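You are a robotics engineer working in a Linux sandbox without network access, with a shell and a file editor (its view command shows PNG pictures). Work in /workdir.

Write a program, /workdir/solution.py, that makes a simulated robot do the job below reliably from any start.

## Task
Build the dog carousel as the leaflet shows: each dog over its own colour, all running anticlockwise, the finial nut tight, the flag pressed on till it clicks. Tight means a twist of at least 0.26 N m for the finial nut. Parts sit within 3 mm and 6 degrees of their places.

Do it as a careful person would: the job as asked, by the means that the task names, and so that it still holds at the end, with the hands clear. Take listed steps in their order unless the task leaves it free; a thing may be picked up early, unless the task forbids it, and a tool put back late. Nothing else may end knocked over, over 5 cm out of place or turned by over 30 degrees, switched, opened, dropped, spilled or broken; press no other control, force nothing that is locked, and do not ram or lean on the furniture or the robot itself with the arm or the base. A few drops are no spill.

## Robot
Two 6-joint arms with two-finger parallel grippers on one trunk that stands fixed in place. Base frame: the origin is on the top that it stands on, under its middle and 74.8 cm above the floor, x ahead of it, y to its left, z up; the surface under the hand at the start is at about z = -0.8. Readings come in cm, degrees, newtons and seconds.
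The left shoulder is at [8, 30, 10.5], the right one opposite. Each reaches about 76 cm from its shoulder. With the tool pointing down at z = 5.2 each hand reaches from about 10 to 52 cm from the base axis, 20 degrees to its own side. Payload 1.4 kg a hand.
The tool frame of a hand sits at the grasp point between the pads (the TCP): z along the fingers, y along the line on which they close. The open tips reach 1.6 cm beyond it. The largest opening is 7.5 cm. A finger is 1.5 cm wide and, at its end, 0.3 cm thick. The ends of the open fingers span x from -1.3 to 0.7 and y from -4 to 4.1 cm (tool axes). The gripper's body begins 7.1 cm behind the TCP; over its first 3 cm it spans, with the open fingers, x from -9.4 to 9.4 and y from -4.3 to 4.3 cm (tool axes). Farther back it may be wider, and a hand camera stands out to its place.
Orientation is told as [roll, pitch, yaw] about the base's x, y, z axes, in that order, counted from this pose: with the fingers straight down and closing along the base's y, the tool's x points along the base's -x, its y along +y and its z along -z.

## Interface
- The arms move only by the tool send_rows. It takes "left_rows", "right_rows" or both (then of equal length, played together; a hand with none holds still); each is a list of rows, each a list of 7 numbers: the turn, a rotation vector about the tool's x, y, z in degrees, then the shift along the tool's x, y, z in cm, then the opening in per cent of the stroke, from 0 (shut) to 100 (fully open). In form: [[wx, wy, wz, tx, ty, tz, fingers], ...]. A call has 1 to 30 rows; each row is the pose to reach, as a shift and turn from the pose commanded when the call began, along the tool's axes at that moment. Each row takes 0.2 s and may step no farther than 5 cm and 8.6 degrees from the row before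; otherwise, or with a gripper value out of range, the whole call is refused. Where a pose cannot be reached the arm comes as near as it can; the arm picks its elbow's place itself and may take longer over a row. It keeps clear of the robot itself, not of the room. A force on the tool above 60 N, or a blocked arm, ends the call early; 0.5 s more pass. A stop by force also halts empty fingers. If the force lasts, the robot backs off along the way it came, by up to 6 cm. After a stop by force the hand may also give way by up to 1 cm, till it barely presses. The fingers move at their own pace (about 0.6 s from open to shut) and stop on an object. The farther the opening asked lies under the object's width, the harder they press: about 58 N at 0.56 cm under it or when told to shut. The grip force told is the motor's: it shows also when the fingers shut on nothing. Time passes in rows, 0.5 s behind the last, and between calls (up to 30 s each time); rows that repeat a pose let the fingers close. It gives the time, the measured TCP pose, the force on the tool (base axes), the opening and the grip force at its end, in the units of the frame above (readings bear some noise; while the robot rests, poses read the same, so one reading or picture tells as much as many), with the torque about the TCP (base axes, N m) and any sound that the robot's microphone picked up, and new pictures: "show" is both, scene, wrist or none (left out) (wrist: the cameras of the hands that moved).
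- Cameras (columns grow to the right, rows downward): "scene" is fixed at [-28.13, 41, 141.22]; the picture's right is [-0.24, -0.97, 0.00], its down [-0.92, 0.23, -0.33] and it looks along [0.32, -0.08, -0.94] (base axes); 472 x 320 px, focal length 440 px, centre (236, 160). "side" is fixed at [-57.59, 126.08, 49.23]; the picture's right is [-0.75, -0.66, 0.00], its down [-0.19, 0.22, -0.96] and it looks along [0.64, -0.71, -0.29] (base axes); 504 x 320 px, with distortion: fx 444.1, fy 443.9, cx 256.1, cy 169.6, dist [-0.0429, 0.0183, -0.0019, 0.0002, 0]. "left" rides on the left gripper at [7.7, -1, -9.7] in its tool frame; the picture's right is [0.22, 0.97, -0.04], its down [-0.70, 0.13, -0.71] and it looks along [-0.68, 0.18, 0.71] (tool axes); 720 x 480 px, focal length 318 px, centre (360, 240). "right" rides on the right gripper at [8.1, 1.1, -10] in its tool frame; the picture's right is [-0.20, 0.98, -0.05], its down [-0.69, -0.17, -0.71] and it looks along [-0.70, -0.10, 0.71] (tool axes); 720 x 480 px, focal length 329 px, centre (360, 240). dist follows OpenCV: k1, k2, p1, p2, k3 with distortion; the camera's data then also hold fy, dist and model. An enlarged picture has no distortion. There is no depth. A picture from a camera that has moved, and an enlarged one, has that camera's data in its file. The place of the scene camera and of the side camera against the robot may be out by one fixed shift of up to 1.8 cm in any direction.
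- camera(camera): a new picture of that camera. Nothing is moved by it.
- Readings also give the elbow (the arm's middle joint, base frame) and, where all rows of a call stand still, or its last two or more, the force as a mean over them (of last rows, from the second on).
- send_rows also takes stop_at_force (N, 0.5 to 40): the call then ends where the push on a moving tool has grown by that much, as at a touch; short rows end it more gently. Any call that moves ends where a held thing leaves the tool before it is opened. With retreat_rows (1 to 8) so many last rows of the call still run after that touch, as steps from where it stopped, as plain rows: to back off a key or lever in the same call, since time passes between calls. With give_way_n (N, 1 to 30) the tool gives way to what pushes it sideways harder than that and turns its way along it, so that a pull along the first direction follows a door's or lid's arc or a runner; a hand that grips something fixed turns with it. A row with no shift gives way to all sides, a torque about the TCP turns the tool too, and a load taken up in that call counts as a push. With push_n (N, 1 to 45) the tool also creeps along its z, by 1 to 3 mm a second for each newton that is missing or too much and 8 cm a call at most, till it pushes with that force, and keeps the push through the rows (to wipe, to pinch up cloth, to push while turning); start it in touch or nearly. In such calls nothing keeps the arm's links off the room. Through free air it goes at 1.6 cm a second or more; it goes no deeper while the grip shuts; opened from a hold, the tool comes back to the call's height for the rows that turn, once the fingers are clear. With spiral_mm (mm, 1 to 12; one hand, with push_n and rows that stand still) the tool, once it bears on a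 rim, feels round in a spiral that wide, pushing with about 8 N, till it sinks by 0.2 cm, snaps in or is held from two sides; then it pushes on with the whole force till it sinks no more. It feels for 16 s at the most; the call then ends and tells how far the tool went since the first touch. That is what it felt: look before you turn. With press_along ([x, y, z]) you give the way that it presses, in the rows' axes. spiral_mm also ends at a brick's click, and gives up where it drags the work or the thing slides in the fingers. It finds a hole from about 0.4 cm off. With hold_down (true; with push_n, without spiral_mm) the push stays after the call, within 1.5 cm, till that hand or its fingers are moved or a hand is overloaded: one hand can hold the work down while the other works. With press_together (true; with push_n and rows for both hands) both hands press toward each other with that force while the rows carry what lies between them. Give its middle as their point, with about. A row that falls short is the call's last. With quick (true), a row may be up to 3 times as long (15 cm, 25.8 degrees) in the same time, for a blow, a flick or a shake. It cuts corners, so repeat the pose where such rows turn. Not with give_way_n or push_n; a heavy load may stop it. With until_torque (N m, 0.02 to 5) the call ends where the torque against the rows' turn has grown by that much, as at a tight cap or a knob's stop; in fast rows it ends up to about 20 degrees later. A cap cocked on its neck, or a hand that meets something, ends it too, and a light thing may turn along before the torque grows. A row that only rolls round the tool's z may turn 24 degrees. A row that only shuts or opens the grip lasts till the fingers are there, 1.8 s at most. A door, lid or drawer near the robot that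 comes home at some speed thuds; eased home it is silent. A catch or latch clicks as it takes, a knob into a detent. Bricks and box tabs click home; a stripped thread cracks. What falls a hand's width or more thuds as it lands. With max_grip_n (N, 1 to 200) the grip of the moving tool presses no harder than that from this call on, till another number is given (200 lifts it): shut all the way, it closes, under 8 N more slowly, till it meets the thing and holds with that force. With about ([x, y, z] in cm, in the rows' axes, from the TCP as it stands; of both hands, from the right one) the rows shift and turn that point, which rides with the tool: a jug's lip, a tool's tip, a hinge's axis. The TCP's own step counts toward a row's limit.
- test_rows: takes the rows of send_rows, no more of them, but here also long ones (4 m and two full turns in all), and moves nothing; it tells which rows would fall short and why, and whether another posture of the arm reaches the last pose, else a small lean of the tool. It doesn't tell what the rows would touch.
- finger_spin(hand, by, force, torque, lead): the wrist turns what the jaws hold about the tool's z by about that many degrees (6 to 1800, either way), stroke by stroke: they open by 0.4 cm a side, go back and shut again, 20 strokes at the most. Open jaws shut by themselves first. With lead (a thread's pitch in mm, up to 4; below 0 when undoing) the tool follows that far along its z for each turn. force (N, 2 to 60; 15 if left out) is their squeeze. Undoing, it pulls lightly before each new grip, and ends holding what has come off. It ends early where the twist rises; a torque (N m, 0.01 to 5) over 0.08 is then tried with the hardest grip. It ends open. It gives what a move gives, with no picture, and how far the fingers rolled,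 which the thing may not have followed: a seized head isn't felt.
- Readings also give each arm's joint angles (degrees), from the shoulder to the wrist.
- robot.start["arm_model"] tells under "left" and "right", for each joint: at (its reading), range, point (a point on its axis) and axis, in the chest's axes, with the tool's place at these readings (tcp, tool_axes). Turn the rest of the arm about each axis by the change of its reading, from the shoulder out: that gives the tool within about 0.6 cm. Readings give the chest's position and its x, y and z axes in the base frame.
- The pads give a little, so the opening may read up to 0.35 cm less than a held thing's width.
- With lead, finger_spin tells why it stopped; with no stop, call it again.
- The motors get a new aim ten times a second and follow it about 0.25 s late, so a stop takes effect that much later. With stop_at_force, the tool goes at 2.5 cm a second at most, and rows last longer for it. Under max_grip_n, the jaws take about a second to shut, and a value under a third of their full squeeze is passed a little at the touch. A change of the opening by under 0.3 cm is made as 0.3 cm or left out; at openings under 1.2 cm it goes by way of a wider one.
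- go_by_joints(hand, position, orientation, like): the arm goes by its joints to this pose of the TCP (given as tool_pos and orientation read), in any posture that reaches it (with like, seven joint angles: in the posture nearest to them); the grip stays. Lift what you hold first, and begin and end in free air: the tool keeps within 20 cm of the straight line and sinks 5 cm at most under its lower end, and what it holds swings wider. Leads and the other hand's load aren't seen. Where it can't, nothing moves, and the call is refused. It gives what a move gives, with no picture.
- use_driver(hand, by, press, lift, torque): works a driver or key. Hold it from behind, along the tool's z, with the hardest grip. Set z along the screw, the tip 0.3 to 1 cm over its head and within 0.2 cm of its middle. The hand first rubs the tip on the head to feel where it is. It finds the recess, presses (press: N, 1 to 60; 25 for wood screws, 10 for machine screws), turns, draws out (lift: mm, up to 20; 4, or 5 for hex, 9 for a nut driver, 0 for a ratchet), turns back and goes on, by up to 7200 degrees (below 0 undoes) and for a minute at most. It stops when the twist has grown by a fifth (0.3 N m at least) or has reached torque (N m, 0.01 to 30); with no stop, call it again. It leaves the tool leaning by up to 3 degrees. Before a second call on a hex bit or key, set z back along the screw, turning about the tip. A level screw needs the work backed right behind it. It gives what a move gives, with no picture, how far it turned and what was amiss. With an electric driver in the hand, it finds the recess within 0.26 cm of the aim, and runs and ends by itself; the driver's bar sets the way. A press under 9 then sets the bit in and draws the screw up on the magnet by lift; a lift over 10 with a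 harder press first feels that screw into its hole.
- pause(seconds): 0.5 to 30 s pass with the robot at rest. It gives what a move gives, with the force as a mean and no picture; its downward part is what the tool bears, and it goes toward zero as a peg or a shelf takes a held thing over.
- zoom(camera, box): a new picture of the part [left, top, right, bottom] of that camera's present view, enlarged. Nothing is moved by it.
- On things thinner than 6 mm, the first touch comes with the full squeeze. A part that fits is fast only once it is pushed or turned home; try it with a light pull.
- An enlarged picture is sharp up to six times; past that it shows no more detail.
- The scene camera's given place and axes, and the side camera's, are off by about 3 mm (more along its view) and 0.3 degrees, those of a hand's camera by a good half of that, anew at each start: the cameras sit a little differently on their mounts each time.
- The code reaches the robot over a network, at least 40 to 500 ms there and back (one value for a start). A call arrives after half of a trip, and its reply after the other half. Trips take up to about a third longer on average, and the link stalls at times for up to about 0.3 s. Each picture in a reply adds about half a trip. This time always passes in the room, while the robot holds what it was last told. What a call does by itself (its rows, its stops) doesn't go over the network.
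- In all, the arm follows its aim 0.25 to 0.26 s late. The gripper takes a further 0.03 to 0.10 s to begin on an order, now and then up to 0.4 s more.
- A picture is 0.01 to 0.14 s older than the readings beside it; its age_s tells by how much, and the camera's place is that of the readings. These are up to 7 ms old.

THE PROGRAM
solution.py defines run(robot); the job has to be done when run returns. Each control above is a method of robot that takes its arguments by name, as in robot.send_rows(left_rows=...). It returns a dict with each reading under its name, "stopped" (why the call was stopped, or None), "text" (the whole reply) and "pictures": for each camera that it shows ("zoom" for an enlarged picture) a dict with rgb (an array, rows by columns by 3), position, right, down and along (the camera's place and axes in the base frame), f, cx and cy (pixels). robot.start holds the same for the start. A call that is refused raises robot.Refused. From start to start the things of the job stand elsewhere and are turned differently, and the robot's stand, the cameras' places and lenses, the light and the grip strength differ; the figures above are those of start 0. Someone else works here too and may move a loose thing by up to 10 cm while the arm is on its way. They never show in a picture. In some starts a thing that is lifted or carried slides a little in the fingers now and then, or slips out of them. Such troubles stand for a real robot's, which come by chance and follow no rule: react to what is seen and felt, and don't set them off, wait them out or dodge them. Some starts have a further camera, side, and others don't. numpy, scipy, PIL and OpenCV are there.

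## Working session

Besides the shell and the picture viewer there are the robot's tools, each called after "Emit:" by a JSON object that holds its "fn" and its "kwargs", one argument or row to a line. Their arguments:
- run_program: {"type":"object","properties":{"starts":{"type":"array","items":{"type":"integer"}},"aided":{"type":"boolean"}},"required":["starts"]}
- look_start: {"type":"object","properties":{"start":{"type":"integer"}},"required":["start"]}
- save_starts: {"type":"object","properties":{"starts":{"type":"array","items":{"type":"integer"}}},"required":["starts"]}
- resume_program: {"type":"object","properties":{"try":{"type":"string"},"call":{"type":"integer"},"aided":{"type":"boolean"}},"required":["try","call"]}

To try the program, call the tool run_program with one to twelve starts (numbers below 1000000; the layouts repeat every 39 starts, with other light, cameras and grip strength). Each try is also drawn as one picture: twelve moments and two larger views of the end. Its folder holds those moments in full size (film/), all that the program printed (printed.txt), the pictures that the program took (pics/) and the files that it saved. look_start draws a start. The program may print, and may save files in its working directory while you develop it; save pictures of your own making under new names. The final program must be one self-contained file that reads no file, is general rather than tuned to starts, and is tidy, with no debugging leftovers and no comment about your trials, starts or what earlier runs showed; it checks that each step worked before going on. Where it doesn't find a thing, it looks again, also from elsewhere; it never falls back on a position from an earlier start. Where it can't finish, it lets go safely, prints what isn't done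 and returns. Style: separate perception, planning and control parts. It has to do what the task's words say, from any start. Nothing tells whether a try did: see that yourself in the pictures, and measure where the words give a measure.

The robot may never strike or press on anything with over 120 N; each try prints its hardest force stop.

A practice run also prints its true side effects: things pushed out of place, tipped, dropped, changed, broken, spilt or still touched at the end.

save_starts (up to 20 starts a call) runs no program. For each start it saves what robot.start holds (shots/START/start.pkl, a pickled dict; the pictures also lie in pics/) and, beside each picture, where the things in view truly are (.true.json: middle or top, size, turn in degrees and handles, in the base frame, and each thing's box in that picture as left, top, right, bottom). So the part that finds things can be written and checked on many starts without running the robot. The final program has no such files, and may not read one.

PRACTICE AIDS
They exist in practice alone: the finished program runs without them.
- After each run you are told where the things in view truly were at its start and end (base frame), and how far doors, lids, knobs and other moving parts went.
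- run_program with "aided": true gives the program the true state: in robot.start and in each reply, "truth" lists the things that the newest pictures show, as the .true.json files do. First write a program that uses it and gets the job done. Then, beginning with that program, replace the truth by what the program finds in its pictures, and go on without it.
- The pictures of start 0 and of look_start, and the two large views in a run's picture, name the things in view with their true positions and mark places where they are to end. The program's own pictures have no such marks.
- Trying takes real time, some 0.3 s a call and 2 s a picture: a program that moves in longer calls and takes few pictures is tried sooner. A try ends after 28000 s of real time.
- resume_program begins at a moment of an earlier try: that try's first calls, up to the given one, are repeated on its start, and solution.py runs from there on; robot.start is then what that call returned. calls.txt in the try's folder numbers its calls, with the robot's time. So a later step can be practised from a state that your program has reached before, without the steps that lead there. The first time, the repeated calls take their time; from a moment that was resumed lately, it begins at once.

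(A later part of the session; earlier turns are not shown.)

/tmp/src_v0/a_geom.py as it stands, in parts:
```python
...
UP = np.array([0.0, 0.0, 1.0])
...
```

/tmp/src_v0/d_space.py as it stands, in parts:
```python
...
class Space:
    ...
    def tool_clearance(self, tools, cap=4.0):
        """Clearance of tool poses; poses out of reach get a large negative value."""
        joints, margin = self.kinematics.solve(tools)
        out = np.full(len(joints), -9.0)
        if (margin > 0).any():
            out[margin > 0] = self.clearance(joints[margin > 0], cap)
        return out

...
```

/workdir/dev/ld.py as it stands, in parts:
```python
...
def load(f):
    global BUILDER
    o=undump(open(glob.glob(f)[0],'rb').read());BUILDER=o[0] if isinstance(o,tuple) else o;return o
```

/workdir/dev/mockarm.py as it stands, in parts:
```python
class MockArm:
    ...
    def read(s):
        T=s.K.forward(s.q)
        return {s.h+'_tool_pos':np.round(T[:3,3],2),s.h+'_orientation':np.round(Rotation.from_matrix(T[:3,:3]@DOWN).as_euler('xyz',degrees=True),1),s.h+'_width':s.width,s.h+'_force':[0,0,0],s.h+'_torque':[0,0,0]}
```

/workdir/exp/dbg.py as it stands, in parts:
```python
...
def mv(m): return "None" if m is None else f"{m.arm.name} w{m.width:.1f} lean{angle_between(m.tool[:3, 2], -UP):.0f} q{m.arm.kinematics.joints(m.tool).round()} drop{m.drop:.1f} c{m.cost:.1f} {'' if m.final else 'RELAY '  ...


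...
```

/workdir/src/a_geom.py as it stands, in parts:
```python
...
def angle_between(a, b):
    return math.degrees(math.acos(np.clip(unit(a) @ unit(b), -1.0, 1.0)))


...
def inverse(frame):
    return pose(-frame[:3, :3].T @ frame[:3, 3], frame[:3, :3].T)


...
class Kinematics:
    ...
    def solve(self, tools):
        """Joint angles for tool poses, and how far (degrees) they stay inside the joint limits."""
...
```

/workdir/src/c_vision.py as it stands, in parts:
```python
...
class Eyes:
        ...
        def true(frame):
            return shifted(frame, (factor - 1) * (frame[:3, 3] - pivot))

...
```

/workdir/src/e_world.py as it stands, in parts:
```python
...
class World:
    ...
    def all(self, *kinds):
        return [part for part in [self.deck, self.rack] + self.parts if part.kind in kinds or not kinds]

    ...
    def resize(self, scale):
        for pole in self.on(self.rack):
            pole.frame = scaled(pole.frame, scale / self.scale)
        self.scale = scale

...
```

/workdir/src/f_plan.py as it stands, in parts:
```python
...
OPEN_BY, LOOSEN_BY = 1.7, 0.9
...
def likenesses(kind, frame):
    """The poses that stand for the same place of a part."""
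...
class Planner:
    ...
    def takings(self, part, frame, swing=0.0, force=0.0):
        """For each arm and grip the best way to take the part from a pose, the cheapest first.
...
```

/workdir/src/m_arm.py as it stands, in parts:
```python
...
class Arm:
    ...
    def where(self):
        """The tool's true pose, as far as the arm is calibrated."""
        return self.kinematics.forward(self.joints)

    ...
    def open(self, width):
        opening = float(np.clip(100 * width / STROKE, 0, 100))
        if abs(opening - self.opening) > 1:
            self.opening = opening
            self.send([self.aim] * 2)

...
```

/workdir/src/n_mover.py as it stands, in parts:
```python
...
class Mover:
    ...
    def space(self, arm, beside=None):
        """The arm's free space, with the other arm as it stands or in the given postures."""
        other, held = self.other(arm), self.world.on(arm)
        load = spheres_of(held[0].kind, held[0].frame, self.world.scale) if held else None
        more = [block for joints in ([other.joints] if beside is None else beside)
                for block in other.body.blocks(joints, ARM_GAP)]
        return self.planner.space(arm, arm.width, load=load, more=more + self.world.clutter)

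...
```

View /workdir/v/a.png

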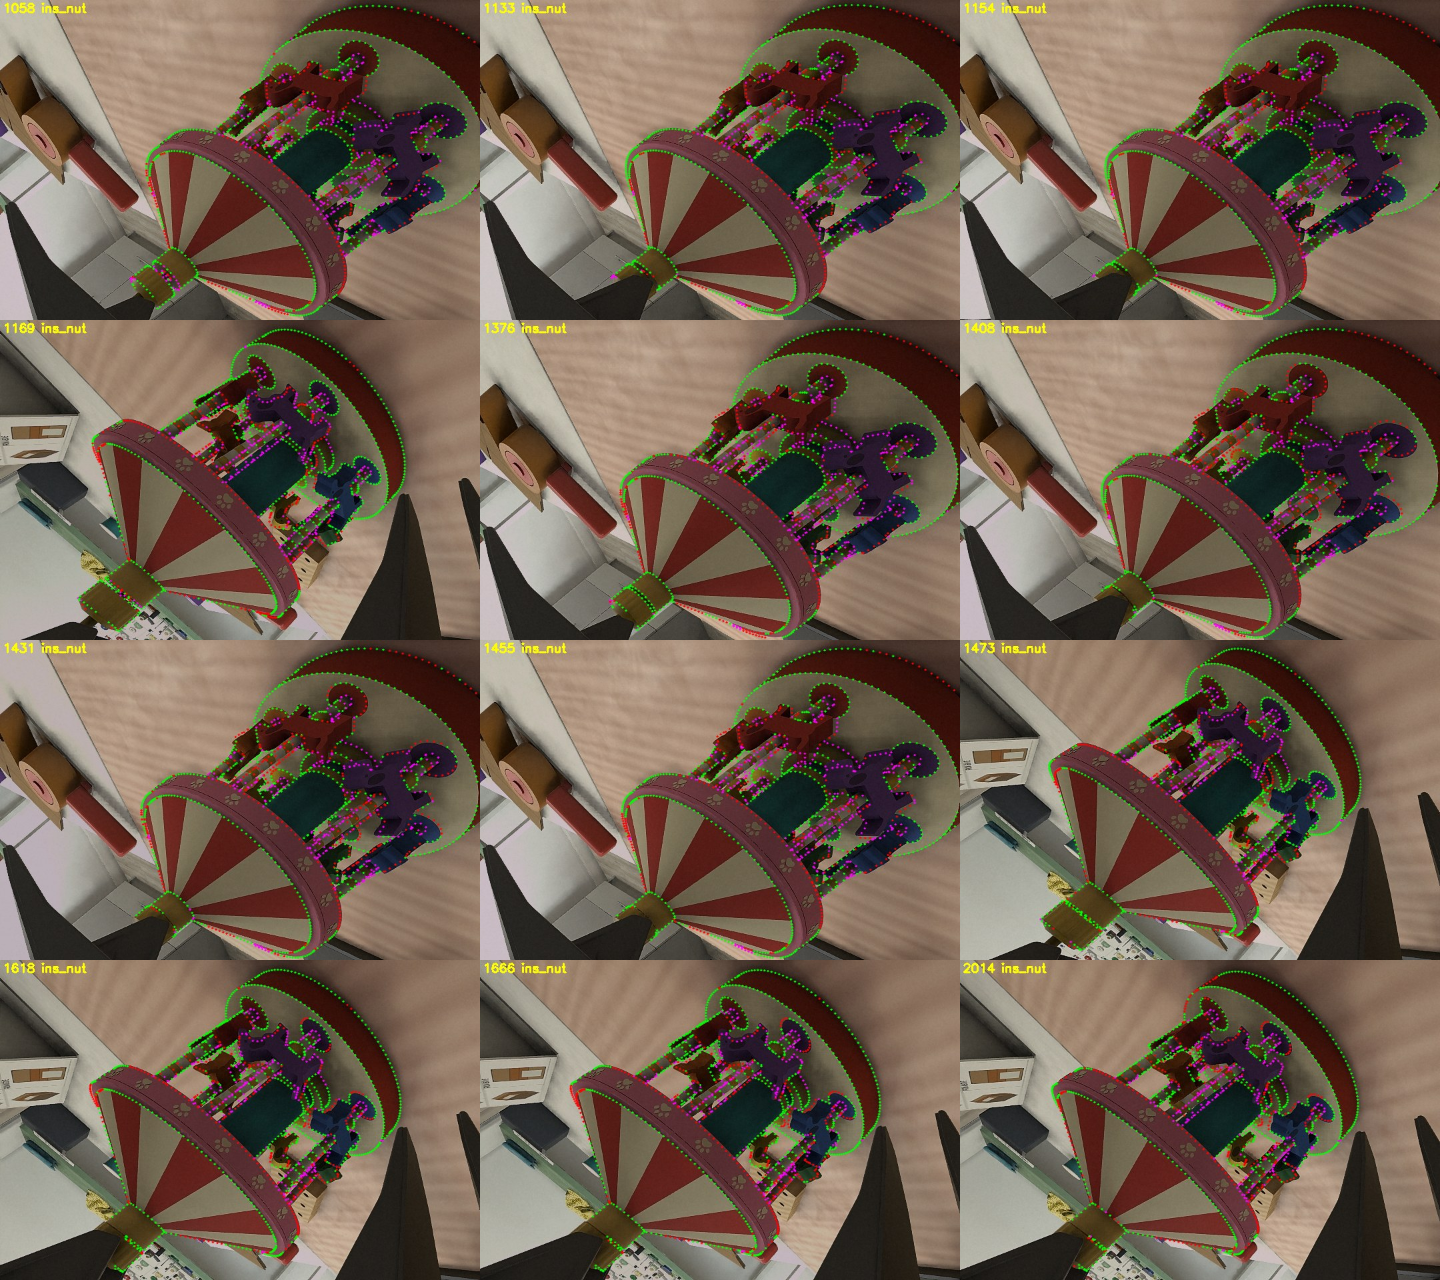

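```bash
cd /workdir && sed -n '/^\[1622/,/^\[1662/p' runs/022_start9/log.txt | grep "press 22" | sed 's/.*err\[ *\([-0-9.]*\).*/\1/' | tr '\n' ' '; echo; sed -n '/^\[1700/,/^\[1712/p;/^\[1748/,/^\[1760/p' runs/022_start9/log.txt | grep "press 22" | sed 's/.*err\[ *\([-0-9.]*\).*/\1/' | tr '\n' ' '; echo; for d in runs/0*; do echo "$d $(stat -c %y $d/film.png 2>/dev/null| cut -c6-19) $(tail -1 $d/printed.txt 2>/dev/null | cut -c1-60)"; done; sed -n '/^class Kinematics/,$p' src/a_geom.py
```

```text
-0.02 0.45 0.85 0.79 0.6 0.73 0.46 0.43 1.03 0.5 0.57 1.27 1.5 1.84 1.74 1.84 1.94 2.13 1.96 2. 1.87 1.93 1.89 1.76 1.73 1.55 1.79 1.82 1.68 2.12 2.14 2.31 2.21 2.13 2.17 2.15 2.35 2.11 2.17 2.07 
0.04 0.84 1.47 2.04 2.05 2.11 2.08 1.89 1.95 1.89 1.82 2.29 2.09 0.11 0.94 1.95 2.65 2.48 2.62 2.72 2.19 2.16 2.09 1.96 2.16 2.13 
runs/003_start2 01-01 00:00:00 ['Refused', 'start']
runs/004_start2  
runs/005_start2 01-01 00:00:00 [{'name': 'carousel deck', 'centre': [31.5, 4.7, 8.7], 'size
runs/006_start2 01-01 00:00:00 Refused: row 1 steps farther than a row can; nothing moved
runs/006_start31 01-01 00:00:00 Refused: row 1 steps farther than a row can; nothing moved
runs/007_start2 01-01 00:00:00 wall 57.16052436828613
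runs/008_start2 01-01 00:00:00 wall 10.698293685913086
runs/009_start2 01-01 00:00:00 wall 65.41468596458435
runs/010_start2 01-01 00:00:00 wall 73.28117442131042
runs/012_start0 01-01 00:00:00 wall 119.0196762084961
runs/012_start1 01-01 00:00:00 wall 119.2162778377533
runs/012_start11 01-01 00:00:00 wall 149.87638521194458
runs/012_start119 01-01 00:00:00 wall 151.57861042022705
runs/012_start25 01-01 00:00:00 wall 120.89132404327393
runs/012_start3 01-01 00:00:00 wall 96.77452826499939
runs/012_start4 01-01 00:00:00 wall 135.13400030136108
runs/012_start44 01-01 00:00:00 wall 142.07916808128357
runs/012_start55 01-01 00:00:00 wall 118.5368721485138
runs/012_start6 01-01 00:00:00 wall 148.80948996543884
runs/012_start70 01-01 00:00:00 wall 148.53459072113037
runs/012_start9 01-01 00:00:00 wall 127.55561995506287
runs/013_start1 01-01 00:00:00 wall 138.24289345741272
runs/013_start11 01-01 00:00:00 wall 158.98252820968628
runs/013_start3 01-01 00:00:00 wall 160.5327754020691
runs/013_start31 01-01 00:00:00 wall 164.86215472221375
runs/013_start6 01-01 00:00:00 wall 147.86127281188965
runs/013_start9 01-01 00:00:00 wall 148.8647255897522
runs/014_start2 01-01 00:00:00 wall 173.7198784351349 384
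runs/015_start2 01-01 00:00:00 wall 86.68174862861633 194
runs/016_start1 01-01 00:00:00 calls 233 wall 284 cpu 42
runs/016_start6 01-01 00:00:00 calls 829 wall 976 cpu 124
runs/016_start9 01-01 00:00:00 calls 966 wall 1300 cpu 150
runs/017_start9 01-01 00:00:00 calls 989 wall 196 cpu 16
runs/018_start9 01-01 00:00:00 calls 1061 wall 190 cpu 9
runs/019_start9 01-01 00:00:00 calls 1149 wall 656 cpu 13
runs/020_start9 01-01 00:00:00 calls 81 wall 6 cpu 1
runs/021_start9 01-01 00:00:00 calls 114 wall 33 cpu 1
runs/022_start9 01-01 00:00:00 calls 2449 wall 4108 cpu 230
class Kinematics:
    """Closed-form model of one arm. Joints: swing, shoulder, elbow, wrist pitch, wrist tilt, roll."""

    SHOULDER_OUT, SHOULDER_UP = 2.0, 10.5
    UPPER, FORE, FORE_BEND = 26.4, 25.224, 13.76
    WRIST, HAND, CRANK = 7.4, 16.63, 4.4
    STIFFNESS = np.array([80.0, 80.0, 80.0, 10.0, 10.0, 10.0])  # N m per radian

    def __init__(self, model):
        self.base = np.array([model["point"][0][0], model["point"][0][1], 0.0])
        self.offsets = np.zeros(6)
        self.sense = np.sign(model["axis"][0][2])
        self.limits = np.delete(np.array(model["range"], float), 2, axis=0)

    def chain(self, joints):
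        """Tool poses, and the shoulder, elbow and two wrist points, for rows of joint angles."""
        q = np.radians(np.atleast_2d(joints) + self.offsets)
        swing = self.sense * q[:, 0]
        zero = np.zeros(len(q))
        out = np.stack([np.cos(swing), np.sin(swing), zero], 1)
        side = np.stack([-np.sin(swing), np.cos(swing), zero], 1)

        def pitched(angle):
            return np.sin(angle)[:, None] * out + np.cos(angle)[:, None] * UP

        shoulder = self.base + self.SHOULDER_OUT * out + self.SHOULDER_UP * UP
        elbow = shoulder + self.UPPER * pitched(q[:, 1])
        wrist = elbow + self.FORE * pitched(q[:, 1] + q[:, 2] - math.radians(self.FORE_BEND))
        pitch = q[:, 1] + q[:, 2] + q[:, 3]
        ahead, back = pitched(pitch), pitched(pitch + math.pi / 2)
        centre = wrist + self.WRIST * ahead
        tilt = (-self.sense * (q[:, 4] - math.pi / 2))[:, None]
        z = np.cos(tilt) * ahead + np.sin(tilt) * side
        across = np.cos(tilt) * side - np.sin(tilt) * ahead
        roll = (self.sense * q[:, 5])[:, None]
        x = np.cos(roll) * back + np.sin(roll) * across
        y = np.cos(roll) * across - np.sin(roll) * back
        tool = np.zeros((len(q), 4, 4))
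        tool[:, :3, 0], tool[:, :3, 1], tool[:, :3, 2] = x, y, z
        tool[:, :3, 3] = centre + self.HAND * z + self.CRANK * x
        tool[:, 3, 3] = 1.0
        return tool, np.stack([shoulder, elbow, wrist, centre], 1)

    def forward(self, joints):
        return self.chain(joints)[0][0]

    def solve(self, tools):
        """Joint angles for tool poses, and how far (degrees) they stay inside the joint limits."""
        tools = np.asarray(tools).reshape(-1, 4, 4)
        x, z = tools[:, :3, 0], tools[:, :3, 2]
        centre = tools[:, :3, 3] - self.HAND * z - self.CRANK * x - self.base
        swing = np.arctan2(centre[:, 1], centre[:, 0])
        zero = np.zeros(len(tools))
        out = np.stack([np.cos(swing), np.sin(swing), zero], 1)
        side = np.stack([-np.sin(swing), np.cos(swing), zero], 1)
        tilt = np.arcsin(np.clip((z * side).sum(1), -1, 1))
        pitch = math.pi - np.arctan2((z * out).sum(1), -z[:, 2])
        back = np.cos(pitch)[:, None] * out - np.sin(pitch)[:, None] * UP
        roll = np.arctan2((x * np.cross(z, back)).sum(1), (x * back).sum(1))
        far = np.hypot(centre[:, 0], centre[:, 1]) - self.SHOULDER_OUT - self.WRIST * np.sin(pitch)
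        high = centre[:, 2] - self.SHOULDER_UP - self.WRIST * np.cos(pitch)
        cosine = (far ** 2 + high ** 2 - self.UPPER ** 2 - self.FORE ** 2) / (2 * self.UPPER * self.FORE)
        bend = np.arccos(np.clip(cosine, -1, 1))
        shoulder = np.arctan2(far, high) - np.arctan2(self.FORE * np.sin(bend),
                                                      self.UPPER + self.FORE * np.cos(bend))
        elbow = bend + math.radians(self.FORE_BEND)
        joints = np.degrees(np.stack([self.sense * swing, shoulder, elbow, pitch - shoulder - elbow,
                                      math.pi / 2 - self.sense * tilt, self.sense * roll], 1)) - self.offsets
        return joints, np.where(cosine > 0.995, -1.0, self.margin(joints))

    def margin(self, joints):
        return np.minimum(joints - self.limits[:, 0], self.limits[:, 1] - joints).min(-1)

    def joints(self, tool):
        return self.solve(tool)[0][0]

    def lead(self, joints, point):
        """By how much the joints' aims must lead them for a point on the tool to press down with one newton."""
        level, *heights = (self.chain(joints + step)[0][:, 2] @ [*point, 1] for step in np.eye(7, 6, -1) / 100)
        return np.degrees(np.degrees(level - heights).T / self.STIFFNESS)
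```

```bash
cd /workdir && cat src/d_space.py src/g_views.py; cat dev/ld.py
```

```text
# ======================================================================================
# Planning: free space
# ======================================================================================

STROKE = 7.5
FINGER_END = 1.6
POINTING_DOWN = np.diag([-1.0, 1.0, -1.0])


class Block:
    """An obstacle: a box with half sizes, or a cylinder about its z axis."""

    def __init__(self, frame, half, cylinder=False):
        self.frame, self.half = frame, np.asarray(half, float)
        self.corner = self.half[0] if cylinder else 0.0
        self.extent = np.abs(frame[:3, :3]) @ self.half

    @classmethod
    def post(cls, frame, radius, bottom, top):
        return cls(frame @ pose([0, 0, (bottom + top) / 2]), [radius, radius, (top - bottom) / 2], True)

    def distance(self, points):
        p = np.abs((points - self.frame[:3, 3]) @ self.frame[:3, :3]) - self.half
        x, y, z = p[..., 0] + self.corner, p[..., 1] + self.corner, p[..., 2]
        flat = np.hypot(np.maximum(x, 0), np.maximum(y, 0)) + np.minimum(np.maximum(x, y), 0) - self.corner
        return np.hypot(np.maximum(flat, 0), np.maximum(z, 0)) + np.minimum(np.maximum(flat, z), 0)

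    def spheres(self):
        """Rows of x, y, z and radius along its outside."""
        radius = self.half.min()
        inner, step = self.half - radius, max(1.4 * radius, 0.8)
        x, y, z = (np.linspace(-h, h, int(math.ceil(2 * h / step)) + 1) for h in inner)
        flat = itertools.product(x, y)
        if self.corner:
            flat = [inner[0] * heading(a)[:2] for a in np.linspace(0, 360, int(4 * inner[0]) + 1, endpoint=False)]
        return np.insert(place(self.frame, [[*p, h] for p in flat for h in z]), 3, radius, axis=1)


@functools.cache
def solids(kind, scale):
    """Blocks that stand in for a part, in its own frame."""
    cone = [(np.interp(z + 0.15, [0, HUB_BOTTOM], [ROOF_RADIUS, HUB_RADIUS]), z, z + 0.5) for z in np.arange(0, 3, 0.5)]
    posts = {
        "deck": [(DECK_RADIUS, 0, DECK_TOP), (MAST_RADIUS, DECK_TOP, MAST_TOP)],
        "foot": [(FOOT_RADIUS, 0, FOOT_HEIGHT)],
        "column": [(COLUMN_RADIUS, 0, COLUMN_HEIGHT)],
        "pole": [(POLE_RADIUS, 0, POLE_LENGTH), (BEAD_RADIUS, BEAD_BOTTOM, BEAD_TOP)],
        "ceiling": [(CEILING_RADIUS, 0, CEILING_TOP), (KNOB_RADIUS, CEILING_TOP, KNOB_TOP)],
        "roof": cone + [(HUB_RADIUS, 3, HUB_TOP)],
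        "nut": [(NUT_RADIUS, 0, NUT_SIDE), (PEG_RADIUS, NUT_SIDE, NUT_TOP)],
        "flag": [(CAP_RADIUS, 0, CAP_HEIGHT), (STAFF_RADIUS, CAP_HEIGHT, FLAG_TOP)],
    }
    boxes = {
        "rack": [((0, 0, RACK_TOP / 2), (*RACK_HALF, RACK_TOP / 2))],
        "flag": [((1.2, 0, 3.45), (1.1, 0.1, 0.35))],
        **dict.fromkeys(DOGS, [((-0.05, 0, 1.02), (1.7, DOG_HALF, 1.02)), ((1.8, 0, 2.5), (0.8, DOG_HALF, 0.5)),
                               ((-2.0, 0, 2.25), (0.27, DOG_HALF, 0.42))]),
    }
    return ([Block.post(np.eye(4), *(scale * np.array(post))) for post in posts.get(kind, [])]
            + [Block(pose(scale * np.array(middle)), scale * np.array(half)) for middle, half in boxes.get(kind, [])])


def blocks_of(kind, frame, scale):
    return [Block(frame @ block.frame, block.half, block.corner > 0) for block in solids(kind, scale)]


def spheres_of(kind, frame, scale):
    return np.vstack([block.spheres() for block in blocks_of(kind, frame, scale)])


class Clutter:
    """Unknown low things on the table, from a mask of what is not bare in a plan view."""

    def __init__(self, plan, mask, table):
        self.plan = plan
        self.apart = ndimage.distance_transform_edt(~mask) * plan.cell
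        self.top = table + np.minimum(2.5 + 2 * plan.cell * ndimage.distance_transform_edt(mask), 8.0)
        self.extent = np.array([*(np.array(mask.shape) * plan.cell / 2), 4.0])
        self.frame = pose(np.append(plan.low, table) + self.extent)

    def distance(self, points):
        cells = np.clip(((points[..., :2] - self.plan.low) / self.plan.cell + 0.5).astype(int), 0,
                        np.array(self.plan.shape) - 1)
        x, y = cells[..., 0], cells[..., 1]
        return np.hypot(self.apart[x, y], np.maximum(points[..., 2] - self.top[x, y], 0))


def finger_section(z):
    """Back edge, front edge (tool x) and thickness of a finger at a place along the tool's z."""
    back = np.interp(z, [-5.8, -4.6, -4.2, -3.3, FINGER_END], [-9.1, -9.1, -7.2, -5.2, -0.75])
    front = np.interp(z, [-5.8, FINGER_END], [0.9, 0.5])
    thickness = np.interp(z, [-5.0, -4.0, -2.0, 0.0, FINGER_END], [2.9, 2.1, 1.1, 0.5, 0.28])
    return back, front, thickness


def hand_spheres(camera):
    """Rows of x, y, z, radius and side (which finger it rides on) that fill the hand."""
    rows = []
    z = FINGER_END - 0.15
    while z > -5.0:
        back, front, thickness = finger_section(z)
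        radius = thickness / 2
        step = max(0.5, 1.3 * radius)
        for x in np.linspace(back + radius, front - radius, int((front - back - thickness) / step) + 2):
            rows += [[x, side * radius, z, radius, side] for side in (-1, 1)]
        z -= step
    rows += [[x, side * 2.1, -5.3, 0.8, side] for x in np.linspace(-8.4, 0.2, 7) for side in (-1, 1)]
    rows += [[x, y, -6.7, 1.15, 0] for x in np.linspace(-8.4, -0.2, 6) for y in np.linspace(-3.2, 3.2, 5)]
    rows += [[-4.4, 0, z, 3.0, 0] for z in (-9.5, -12, -14.5, -17)] + [[-7.8, 0, -8.8, 1.8, 0]]
    eye = np.asarray(camera) + 0.8 * unit(camera)
    rows += [[*p, 0.55, 0] for p in np.linspace([-1.2, 0, -11.3], eye, 10)[:-1]] + [[*eye, 1.7, 0]]
    return np.array(rows, float)


class Body:
    """Spheres that cover one arm, grown a little with their distance from the tool point."""

    def __init__(self, kinematics, camera):
        self.kinematics = kinematics
        self.hand = hand_spheres(camera)
        growth = 0.03 * np.maximum(np.linalg.norm(self.hand[:, :3], axis=1) - 2.0, 0.0)
        self.hand[:, 3] += growth
        self.hand[:, 1] += growth * self.hand[:, 4]

    def spheres(self, joints, width, load=None):
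        """Centres (poses x spheres x 3) and radii; load holds rows of x, y, z, radius in the tool."""
        tools, points = self.kinematics.chain(joints)
        local = self.hand[:, :4].copy()
        local[:, 1] += self.hand[:, 4] * width / 2
        if load is not None:
            local = np.vstack([local, load])
        centres = [local[:, :3] @ tools[:, :3, :3].transpose(0, 2, 1) + tools[:, None, :3, 3]]
        shoulder, elbow, wrist, middle = points.transpose(1, 0, 2)
        motor = np.cross(unit(middle - wrist), unit(np.cross(UP, shoulder - self.kinematics.base)))
        links = [(middle + 5.5 * motor, 4.2), (wrist, 4.8), ((wrist + middle) / 2, 4.5), (elbow, 6.0)]
        links += [(elbow + s * (wrist - elbow), 4.0) for s in (0.2, 0.35, 0.5, 0.65, 0.8)]
        links += [(shoulder + s * (elbow - shoulder), 4.2) for s in (0.55, 0.7, 0.85)]
        centres.append(np.stack([c for c, _ in links], 1))
        return np.concatenate(centres, 1), np.concatenate([local[:, 3], [r for _, r in links]])

    def blocks(self, joints, margin):
        """The arm as an obstacle to the other one."""
        (centres,), radii = self.spheres(joints, 0.0)
        tool = self.kinematics.forward(joints)
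        return ([Block.post(pose(c), r, -r, r) for c, r in zip(centres[-13:], radii[-13:] + margin)]
                + [Block(tool @ pose([-4.3, 0, -8]), np.array([5.2, 5.5, 9.6]) + margin)])


class Space:
    """Clearances and paths of one arm, with a given opening and load, among obstacles."""

    def __init__(self, body, blocks, floor, width, load=None):
        self.body, self.blocks, self.floor, self.width, self.load = body, blocks, floor, width, load
        self.kinematics = body.kinematics

    def clearance(self, joints, cap=4.0):
        joints = np.atleast_2d(joints)
        centres, radii = self.body.spheres(joints, self.width, self.load)
        least = np.minimum((centres[..., 2] - radii).min(1) - self.floor, cap)
        low, high = (centres - radii[:, None]).min(1), (centres + radii[:, None]).max(1)
        for block in self.blocks:
            middle = block.frame[:3, 3]
            apart = np.maximum(low - middle, middle - high) - block.extent
            near = np.flatnonzero(apart.max(1) < np.maximum(least, 0.0))
            if len(near):
                least[near] = np.minimum(least[near], (block.distance(centres[near]) - radii).min(1))
        return np.minimum(least, self._from_upper_arm(joints, centres[:, :-12], radii[:-12]))

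    def _from_upper_arm(self, joints, centres, radii):
        points = self.kinematics.chain(joints)[1]
        offset, along = centres - points[:, :1], unit(points[:, 1:2] - points[:, :1])
        reach = np.clip((offset * along).sum(-1, keepdims=True), 0.0, self.kinematics.UPPER)
        return (np.linalg.norm(offset - reach * along, axis=-1) - radii).min(1) - 4.5

    def tool_clearance(self, tools, cap=4.0):
        """Clearance of tool poses; poses out of reach get a large negative value."""
        joints, margin = self.kinematics.solve(tools)
        out = np.full(len(joints), -9.0)
        if (margin > 0).any():
            out[margin > 0] = self.clearance(joints[margin > 0], cap)
        return out

    def path(self, start, goal, wanted=2.0, tries=600):
        """Joint waypoints from start to goal, or None. Near its ends it may be as tight as they are."""
        ends = np.array([start, goal])
        tight = np.minimum(self.clearance(ends) - 0.15, wanted)

        def free(a, b):
            steps = np.linspace(a, b, int(np.abs(b - a).max() / 1.5) + 2)
            away = np.abs(steps[:, None] - ends).max(-1)
            need = np.minimum((tight + 0.12 * np.maximum(away - 3.0, 0.0)).min(1), wanted)
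            return bool((self.clearance(steps, wanted + 0.1) >= need).all())

        if free(start, goal):
            return [start, goal]
        for lift in (10, 20, 35, 50):
            for first, second in ((1, 1), (0, 1), (1, 0)):
                route = [start, self._raised(start, lift * first), self._raised(goal, lift * second), goal]
                if all(free(a, b) for a, b in zip(route, route[1:])):
                    return self._shortened(route, free)
        route = self._grown(start, goal, free, tries)
        return self._shortened(route, free) if route else None

    def _raised(self, joints, lift):
        limits = self.kinematics.limits
        return np.clip(joints + lift * np.array([0, -0.7, 0.0, 0.3, 0, 0]), limits[:, 0] + 1, limits[:, 1] - 1)

    def _grown(self, start, goal, free, tries):
        random = np.random.default_rng(0)
        low = np.minimum(np.minimum(start, goal), [min(start[0], goal[0]) - 25, -50, 40, -10, 45, -100])
        high = np.maximum(np.maximum(start, goal), [max(start[0], goal[0]) + 25, 30, 140, 86, 135, 100])
        low, high = np.maximum(low, self.kinematics.limits[:, 0]), np.minimum(high, self.kinematics.limits[:, 1])
        trees = [[[start]], [[goal]]]
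        for attempt in range(tries):
            own, other = trees[attempt % 2], trees[1 - attempt % 2]
            target = random.uniform(low, high)
            branch = min(own, key=lambda b: norm(b[-1] - target))
            step = target - branch[-1]
            new = branch[-1] + step * min(1.0, random.uniform(8, 50) / norm(step))
            if not free(branch[-1], new):
                continue
            own.append(branch + [new])
            mate = min(other, key=lambda b: norm(b[-1] - new))
            if free(new, mate[-1]):
                route = own[-1] + mate[::-1]
                return route[::-1] if attempt % 2 else route
        return None

    @staticmethod
    def _shortened(route, free):
        out, at = [route[0]], 0
        while at < len(route) - 1:
            at = next(k for k in range(len(route) - 1, at, -1) if k == at + 1 or free(route[at], route[k]))
            out.append(route[at])
        return out


# ======================================================================================
# Planning: from where to look
# ======================================================================================

ARM_GAP = 4.0


def postures(arm, point, count=12000):
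    """Random joint angles with which the arm's camera sees a point past its fingers, and the camera's poses."""
    swing = arm.kinematics.sense * bearing(point - arm.kinematics.base)
    joints = np.random.default_rng(0).uniform([swing - 55, -45, 35, -20, 35, -108], [swing + 55, 65, 145, 85, 145, 108],
                                              (count, 6))
    cameras = arm.kinematics.chain(joints)[0] @ arm.lens
    seen = in_view(arm, cameras, point[None], 0.75, 1.0)[:, 0] & (cameras[:, 2, 3] > point[2])
    return joints[seen], cameras[seen]


def in_view(arm, cameras, points, share=0.95, margin=0.2):
    """For poses of a hand camera and for points: whether they are in the picture and clear of the fingers."""
    hand = arm.spheres()[:-22]
    hand = np.column_stack([place(inverse(arm.where() @ arm.lens), hand[:, :3]), hand[:, 3] + margin])
    grid = np.insert(np.mgrid[-1:1:61j, -1:1:61j].reshape(2, -1).T * arm.field, 2, 1, axis=1)
    free = ~screened(np.zeros(3), 100 * grid, hand).reshape(61, 61)
    local = (points - cameras[:, None, :3, 3]) @ cameras[:, :3, :3]
    flat = local[..., :2] / np.maximum(local[..., 2:], 1e-3) / arm.field
    cells = np.round(30 * (np.clip(flat, -1, 1) + 1)).astype(int)
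    return (np.abs(flat) < share).all(-1) & free[cells[..., 0], cells[..., 1]]


def tour_postures(arm, space, world, count=120):
    """Safe postures from which an arm sees much of the kit from near by."""
    marks = np.vstack([place(part.where(), outline_points(part.kind)[::12] * world.scale)
                       for part in world.things() if part.kind not in ("pole", "rack")])
    targets = [part.where()[:3, 3] + 2 * UP for part in world.all("deck", "roof", "ceiling", "rack") if part.known()]
    joints, cameras = (np.concatenate(x) for x in zip(*(postures(arm, target, 5000) for target in targets)))
    far = np.linalg.norm(marks - cameras[:, None, :3, 3], axis=-1)
    worth = (in_view(arm, cameras, marks) / np.maximum(far, 25.0) ** 2).sum(1)
    best = np.argsort(-worth)[:8 * count]
    return joints[best[space.clearance(joints[best], 6.0) > 5.5][:count]]


def watch_posture(arm, space, world, point, marks, worker, shunned):
    """The posture from which an arm best sees the marks, and the point across the worker's own line of sight."""
    joints, cameras = postures(arm, point, 20000)
    joints, cameras = np.vstack([arm.joints, joints]), np.concatenate([[arm.where() @ arm.lens], cameras])
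    eyes, screen = cameras[:, :3, 3], worker.spheres() + [0, 0, 0, 0.2]
    way, shown = unit(eyes - point), in_view(arm, cameras, marks)
    others = unit(([place(worker.where(), worker.lens[:3, 3]), *shunned] - point) * [1, 1, 0])
    travel = np.abs(joints - arm.joints).max(1)
    cost = (np.abs(np.linalg.norm(eyes - point, axis=1) - 28) / 20 + np.abs(eyes[:, 2] - world.table - 19) / 12
            + 2 * ((way @ others.T) ** 2).sum(1) + 8 * (1 - shown.mean(1)) + travel / 300 + 0.4 * (travel > 0))
    for batch in np.array_split(np.argsort(cost), len(cost) // 200 + 1):
        batch = batch[space.clearance(joints[batch]) > 2.5]
        if len(batch):
            lines = point + way[batch, None] * np.arange(2.0, 22.0, 0.7)[:, None]
            open_by = np.min([block.distance(lines).min(1) for block in world.blocks()], 0, initial=0.8)
            hidden = np.array([screened(eye, marks, screen).mean() for eye in eyes[batch]])
            return joints[batch[np.argmin(cost[batch] + 1.2 * np.minimum(0.8 - open_by, 2.0) + 6 * hidden)]]
    return None
exec(open('/workdir/dev/lib.py').read().replace("exec(open('/workdir/exp/base.py').read().replace('def run(','def xrun('))","import pickle,time;DOWN=POINTING_DOWN"))
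OUT='/tmp/x/';exec(compile(open('/workdir/exp/dbg.py').read(),'/workdir/exp/dbg.py','exec'))
class _R: start=None;Refused=Exception
TAP=Tap(_R);TAP.f=sys.stdout
def load(f):
    global BUILDER
    o=undump(open(glob.glob(f)[0],'rb').read());BUILDER=o[0] if isinstance(o,tuple) else o;return o
```

```bash
cd /workdir && export OMP_NUM_THREADS=1 && mkdir -p /tmp/x && cat > /tmp/b.py <<'E'
import glob,json,os,numpy as np
for d in sorted(glob.glob('shots/*'),key=lambda s:int(s.split('/')[1])):
    T={}
    for f in glob.glob(d+'/pics/*.true.json'):
        j=json.load(open(f)); j=j if isinstance(j,list) else j.get('things',j)
        for t in j: T[t['name']]=t
    k=T.get('carousel deck');fl=[T[n] for n in T if 'flag' in n and 'carousel' in n or n=='flag' or 'flag' in n]
    if k:
        c=np.array(k['centre'][:2]);print(d[6:],c,'L%.0f R%.0f'%(np.hypot(*(c-[8,30])),np.hypot(*(c-[8,-30]))),[(t['centre'][:2],t['yaw'],t['tilt']) for t in fl],end=' | ')
E
python3 /tmp/b.py; cat > /tmp/a.py <<'E'
exec(open('/workdir/dev/ld.py').read())
B=load('runs/022_start9/k2058_flag.pk');W=B.world;P=B.planner;flag=W.all('flag')[0];arm=B.arms[0]
print(arm.kinematics.limits.T, arm.kinematics.offsets)
tk=P.takings(flag,flag.where())
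for m in tk:print(mv(m), 'hold z in tool',m.hold[:3,2], m.hold[:3,3])
for m in tk:
    seat=W.seat(flag);targets=np.array(likenesses('flag',seat));tools=targets@inverse(m.hold)
    for a in B.arms:
        J,mg=a.kinematics.solve(tools);sp=P.space(a,m.width+LOOSEN_BY,flag);cl=sp.tool_clearance(tools,1.3)
        ok=np.flatnonzero(mg>0)
        print(a.name,'lean',round(angle_between(tools[0][:3,2],-UP)),[(J[k].round().tolist(),round(float(cl[k]),2)) for k in ok[::2]][:5])
E
python3 /tmp/a.py
```

```text
0 [39.6 40.5] L33 R77 [] | 1 [32.3 48.5] L31 R82 [] | 2 [31.5  4.7] L35 R42 [] | 3 [40.9 51.7] L39 R88 [] | 4 [40.1 -4. ] L47 R41 [] | 5 [32.9  3.6] L36 R42 [([33.9, 24.9], -110.0, 90)] | 6 [31.4  7.9] L32 R45 [] | 7 [26.1 10. ] L27 R44 [] | 8 [41.3 21.1] L34 R61 [] | 9 [34.  29.5] L26 R65 [] | 10 [32.4  7. ] L34 R44 [] | 11 [30.2  6.2] L33 R42 [] | 12 [37.8  0.2] L42 R42 [] | 13 [37.5 47.5] L34 R83 [] | 14 [33.6  2.9] L37 R42 [] | 15 [38.3 -3.5] L45 R40 [] | 16 [41.2 20.8] L34 R61 [] | 17 [33.7 14.7] L30 R52 [] | 18 [33.8 38.4] L27 R73 [] | 19 [40.  18.4] L34 R58 [] | 20 [41.1 22.2] L34 R62 [] | 21 [35.1 49.5] L33 R84 [] | 22 [33.6 10.3] L32 R48 [] | 24 [36.5  5. ] L38 R45 [] | 25 [28.8 53.6] L31 R86 [] | 26 [35.3 -2.1] L42 R39 [] | 27 [39.4  4.7] L40 R47 [] | 28 [34.4 40. ] L28 R75 [] | 29 [46.6 19.5] L40 R63 [] | 30 [39.1 21.8] L32 R60 [] | 31 [35.8 -0.1] L41 R41 [] | 32 [35.5 24.6] L28 R61 [] | 33 [34.3 20.6] L28 R57 [] | 34 [36.7 35.5] L29 R72 [] | 35 [39.6 21.4] L33 R60 [] | 36 [33.  48.9] L31 R83 [] | 37 [37.2 -2.3] L44 R40 [] | 38 [35.7 13.9] L32 R52 [] | 39 [39.6 40.5] L33 R77 [] | 41 [31.5  4.7] L35 R42 [] | 44 [32.9  3.6] L36 R42 [] | 50 [30.2  6.2] L33 R42 [] | 55 [41.2 20.8] L34 R61 [] | 62 [31.1 23.4] L24 R58 [] | 70 [35.8 -0.1] L41 R41 [] | 80 [31.5  4.7]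 L35 R42 [] | 83 [32.9  3.6] L36 R42 [] | 89 [30.2  6.2] L33 R42 [] | 101 [31.2 23.4] L24 R58 [] | 109 [35.8 -0.1] L41 R41 [] | 119 [31.5  4.7] L35 R42 [] | [[-148.  -88.    2.  -88.    2. -118.]
 [ 173.  118.  175.   88.  178.  118.]] [ 0.51  0.18 -0.32  0.42  1.95 -4.52]
left w1.5 lean10 q[  4.  35.  83.  59.  78. -73.] drop0.0 c0.3  hold z in tool [-0.98 -0.    0.17] [0.58 0.   0.97]
left w1.5 lean16 q[  1.  34.  84.  58.  72. -76.] drop0.0 c0.4  hold z in tool [-0.96 -0.    0.28] [0.57 0.   0.94]
left w1.5 lean4 q[  6.  37.  81.  61.  84. -71.] drop0.0 c0.4  hold z in tool [-1.   -0.    0.07] [0.59 0.   1.05]
left w1.5 lean2 q[  8.  39.  79.  63.  90. -69.] drop0.0 c0.4  hold z in tool [-1.   -0.   -0.03] [0.59 0.   1.13]
left w1.5 lean22 q[ -2.  34.  86.  58.  66. -78.] drop0.0 c0.5  hold z in tool [-0.93 -0.    0.37] [0.57 0.   0.9 ]
left w1.5 lean10 q[  1.  36.  83.  63.  98. 104.] drop0.0 c0.5  hold z in tool [ 0.98  0.   -0.17] [-0.97  0.    1.24]
left w1.5 lean16 q[  3.  37.  80.  66. 104. 107.] drop0.0 c0.5  hold z in tool [ 0.96  0.   -0.28] [-0.94  0.    1.37]
left w1.5 lean4 q[ -2.  35.  84.  61.  92. 101.] drop0.0 c0.5  hold z in tool [ 1.    0.   -0.07] [-0.99  0.    1.15]
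left w1.5 lean8 q[ 11.  41.  76.  65.  96. -66.] drop0.0 c0.5  hold z in tool [-0.99 -0.   -0.14] [ 0.58 -0.    1.21]
left w1.5 lean2 q[-5. 35. 86. 59. 86. 98.] drop0.0 c0.6  hold z in tool [1.   0.   0.03] [-0.99 -0.    1.07]
left w1.5 lean8 q[-7. 35. 87. 58. 80. 96.] drop0.0 c0.6  hold z in tool [0.99 0.   0.14] [-0.98  0.    0.99]
left w1.5 lean28 q[ -4.  34.  86.  57.  60. -81.] drop0.0 c0.7  hold z in tool [-0.88 -0.    0.47] [0.56 0.   0.86]
left w1.5 lean22 q[  6.  39.  78.  69. 109. 110.] drop0.0 c0.7  hold z in tool [ 0.93  0.   -0.37] [-0.89 -0.    1.49]
left w1.5 lean14 q[-9. 35. 88. 57. 74. 93.] drop0.0 c0.7  hold z in tool [0.97 0.   0.24] [-0.97  0.    0.93]
left w1.5 lean14 q[ 13.  44.  74.  68. 101. -64.] drop0.0 c0.8  hold z in tool [-0.97 -0.   -0.24] [0.56 0.   1.31]
left w1.5 lean20 q[-12.  37.  88.  56.  68.  91.] drop0.0 c0.8  hold z in tool [0.94 0.   0.34] [-0.96  0.    0.89]
left w1.5 lean26 q[-14.  38.  88.  56.  62.  89.] drop0.0 c0.9  hold z in tool [0.9  0.   0.44] [-0.95  0.    0.84]
left w1.5 lean32 q[-16.  40.  88.  56.  56.  86.] drop0.0 c1.2  hold z in tool [0.85 0.   0.53] [-0.93  0.    0.78]
left w1.5 lean28 q[  8.  41.  75.  73. 115. 113.] drop0.0 c1.2  hold z in tool [ 0.88  0.   -0.47] [-0.83  0.    1.6 ]
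left w1.5 lean34 q[ -7.  34.  87.  57.  54. -83.] drop0.0 c1.2  hold z in tool [-0.83 -0.    0.56] [ 0.55 -0.    0.81]
left w1.5 lean40 q[ -9.  35.  87.  58.  48. -86.] drop0.0 c1.8  hold z in tool [-0.77 -0.    0.64] [0.53 0.   0.75]
left w1.5 lean46 q[-11.  37.  87.  59.  42. -90.] drop0.0 c2.4  hold z in tool [-0.69 -0.    0.72] [0.5  0.   0.68]
left w1.5 lean20 q[ 15.  47.  70.  71. 106. -61.] drop0.0 c2.5  hold z in tool [-0.94 -0.   -0.34] [0.52 0.   1.42]
left lean 100 []
right lean 100 [([81.0, 66.0, 49.0, -61.0, 159.0, -28.0], 0.12), ([76.0, 42.0, 89.0, -58.0, 126.0, -5.0], 0.13), ([65.0, 36.0, 99.0, -59.0, 86.0, 4.0], 0.14), ([55.0, 44.0, 86.0, -58.0, 46.0, 12.0], 0.15), ([50.0, 75.0, 33.0, -62.0, 14.0, 42.0], 0.14)]
left lean 106 []
right lean 106 [([82.0, 74.0, 42.0, -75.0, 156.0, -41.0], 0.07), ([76.0, 46.0, 90.0, -70.0, 125.0, -9.0], 0.08), ([65.0, 40.0, 100.0, -70.0, 86.0, 4.0], 0.09), ([55.0, 48.0, 87.0, -70.0, 47.0, 17.0], 0.1)]
left lean 94 [([-41.0, -30.0, 168.0, -66.0, 12.0, 21.0], 0.18), ([-14.0, -71.0, 171.0, -15.0, 68.0, 6.0], 0.18), ([32.0, -53.0, 171.0, -35.0, 144.0, -1.0], 0.18)]
right lean 94 [([81.0, 61.0, 51.0, -39.0, 161.0, -10.0], 0.18), ([76.0, 40.0, 87.0, -45.0, 126.0, -0.0], 0.19), ([65.0, 34.0, 96.0, -48.0, 86.0, 3.0], 0.19), ([55.0, 41.0, 84.0, -45.0, 46.0, 7.0], 0.19), ([50.0, 66.0, 41.0, -39.0, 11.0, 21.0], 0.18)]
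left lean 88 [([-39.0, -39.0, 159.0, -21.0, 12.0, -3.0], 0.19), ([-13.0, -68.0, 165.0, -5.0, 69.0, 4.0], 0.19), ([31.0, -55.0, 163.0, -16.0, 143.0, 7.0], 0.2)]
right lean 88 [([81.0, 60.0, 43.0, -9.0, 161.0, 10.0], 0.2), ([75.0, 38.0, 83.0, -32.0, 126.0, 5.0], 0.2), ([65.0, 32.0, 92.0, -36.0, 86.0, 3.0], 0.21), ([55.0, 40.0, 80.0, -31.0, 46.0, 1.0], 0.2), ([50.0, 66.0, 28.0, 0.0, 11.0, -6.0], 0.2)]
left lean 112 []
right lean 112 [([81.0, 82.0, 31.0, -82.0, 151.0, -49.0], -0.44), ([76.0, 50.0, 89.0, -80.0, 123.0, -13.0], -0.48), ([65.0, 44.0, 100.0, -80.0, 86.0, 4.0], -0.44), ([55.0, 52.0, 86.0, -81.0, 49.0, 22.0], -0.48)]
left lean 80 [([-43.0, 0.0, 133.0, 67.0, 9.0, 74.0], -0.07)]
right lean 80 []
left lean 74 [([-43.0, -4.0, 132.0, 65.0, 15.0, 80.0], -0.03)]
right lean 74 []
left lean 86 [([-42.0, 9.0, 132.0, 77.0, 3.0, 56.0], -0.26)]
right lean 86 []
left lean 82 [([-39.0, -11.0, 124.0, 71.0, 6.0, -89.0], 0.17), ([-30.0, -54.0, 156.0, -0.0, 38.0, -5.0], 0.17), ([12.0, -63.0, 159.0, 3.0, 108.0, 8.0], 0.17), ([36.0, -38.0, 148.0, 8.0, 161.0, 32.0], 0.17)]
right lean 82 [([78.0, 46.0, 61.0, -7.0, 143.0, 15.0], 0.17), ([70.0, 33.0, 85.0, -23.0, 106.0, 6.0], 0.18), ([60.0, 34.0, 83.0, -22.0, 66.0, -0.0], 0.18), ([53.0, 49.0, 55.0, -2.0, 29.0, -10.0], 0.17)]
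left lean 92 []
right lean 92 []
left lean 98 []
right lean 98 []
left lean 118 []
right lean 118 []
left lean 68 [([-42.0, -7.0, 130.0, 66.0, 20.0, 85.0], 0.03), ([41.0, -6.0, 129.0, 67.0, 156.0, -74.0], 0.03)]
right lean 68 []
left lean 104 []
right lean 104 []
left lean 76 [([-37.0, -14.0, 122.0, 65.0, 12.0, -79.0], 0.15), ([-27.0, -51.0, 150.0, 11.0, 41.0, -11.0], 0.14), ([10.0, -59.0, 153.0, 11.0, 107.0, 9.0], 0.14), ([34.0, -36.0, 141.0, 24.0, 156.0, 42.0], 0.15)]
right lean 76 [([78.0, 49.0, 49.0, 11.0, 141.0, 22.0], 0.15), ([70.0, 34.0, 77.0, -11.0, 105.0, 7.0], 0.15), ([60.0, 35.0, 76.0, -9.0, 67.0, -3.0], 0.15), ([53.0, 54.0, 40.0, 19.0, 32.0, -19.0], 0.14)]
left lean 110 []
right lean 110 []
left lean 116 []
right lean 116 []
left lean 122 []
right lean 122 []
left lean 62 [([-40.0, 7.0, 113.0, 87.0, 30.0, 63.0], 0.11), ([39.0, -29.0, 141.0, 45.0, 148.0, -111.0], 0.11), ([38.0, 8.0, 112.0, 88.0, 146.0, -53.0], 0.12)]
right lean 62 []
left lean 124 []
right lean 124 []
left lean 130 []
right lean 130 []
left lean 136 []
right lean 136 []
left lean 70 [([-35.0, -16.0, 120.0, 65.0, 18.0, -74.0], 0.12), ([-24.0, -47.0, 143.0, 21.0, 46.0, -15.0], 0.12), ([9.0, -54.0, 146.0, 18.0, 105.0, 11.0], 0.13), ([31.0, -33.0, 134.0, 35.0, 150.0, 47.0], 0.13)]
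right lean 70 [([77.0, 58.0, 27.0, 33.0, 138.0, 28.0], 0.13), ([70.0, 36.0, 68.0, 3.0, 104.0, 9.0], 0.13), ([61.0, 37.0, 66.0, 4.0, 68.0, -5.0], 0.13)]
```

```bash
cd /workdir && export OMP_NUM_THREADS=1 && ls runs/022_start9/pics | head -5; ls runs/022_start9/pics | wc -l; cat > /tmp/a.py <<'E'
import cv2,glob,numpy as np,pickle
L=pickle.load(open('runs/022_start9/calls.pkl','rb'))
ns=[n for n,name,kw,r in L if name in('zoom','camera')];fs=sorted(glob.glob('runs/022_start9/pics/*.png'));print(len(ns),len(fs),fs[:8],ns[:8])
zs=[n for n,name,kw,r in L if name=='zoom'];fz=[f for f in fs if 'zoom' in f];print(len(zs),len(fz))
M=dict(zip(zs,fz));o=[]
for n in (1058,1133,1154,1376,1390,1408,1431,1455,1677,1169,1365,1473,1618,1666,1694):
    if n not in M:continue
    im=cv2.imread(M[n]);x=240 if n in(1058,1133,1154,1376,1390,1408,1431,1455,1677) else 170
    c=cv2.resize(im[350:480,x-65:x+65],(312,312),interpolation=cv2.INTER_CUBIC);c=np.uint8(255*(c/255)**.6);cv2.putText(c,str(n),(4,18),0,.6,(0,255,255),2);o.append(c)
while len(o)%5:o.append(o[0]*0)
cv2.imwrite('v/a.png',np.vstack([np.hstack(o[i:i+5]) for i in range(0,len(o),5)]))
E
python3 /tmp/a.py
```

```text
1054_zoom.json
1054_zoom.png
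1056_zoom.json
1056_zoom.png
1060_zoom.json
322
161 161 ['runs/022_start9/pics/1054_zoom.png', 'runs/022_start9/pics/1056_zoom.png', 'runs/022_start9/pics/1060_zoom.png', 'runs/022_start9/pics/1061_left.png', 'runs/022_start9/pics/1066_left.png', 'runs/022_start9/pics/1078_left.png', 'runs/022_start9/pics/1079_zoom.png', 'runs/022_start9/pics/1084_left.png'] [993, 995, 999, 1000, 1005, 1017, 1018, 1023]
86 86
```

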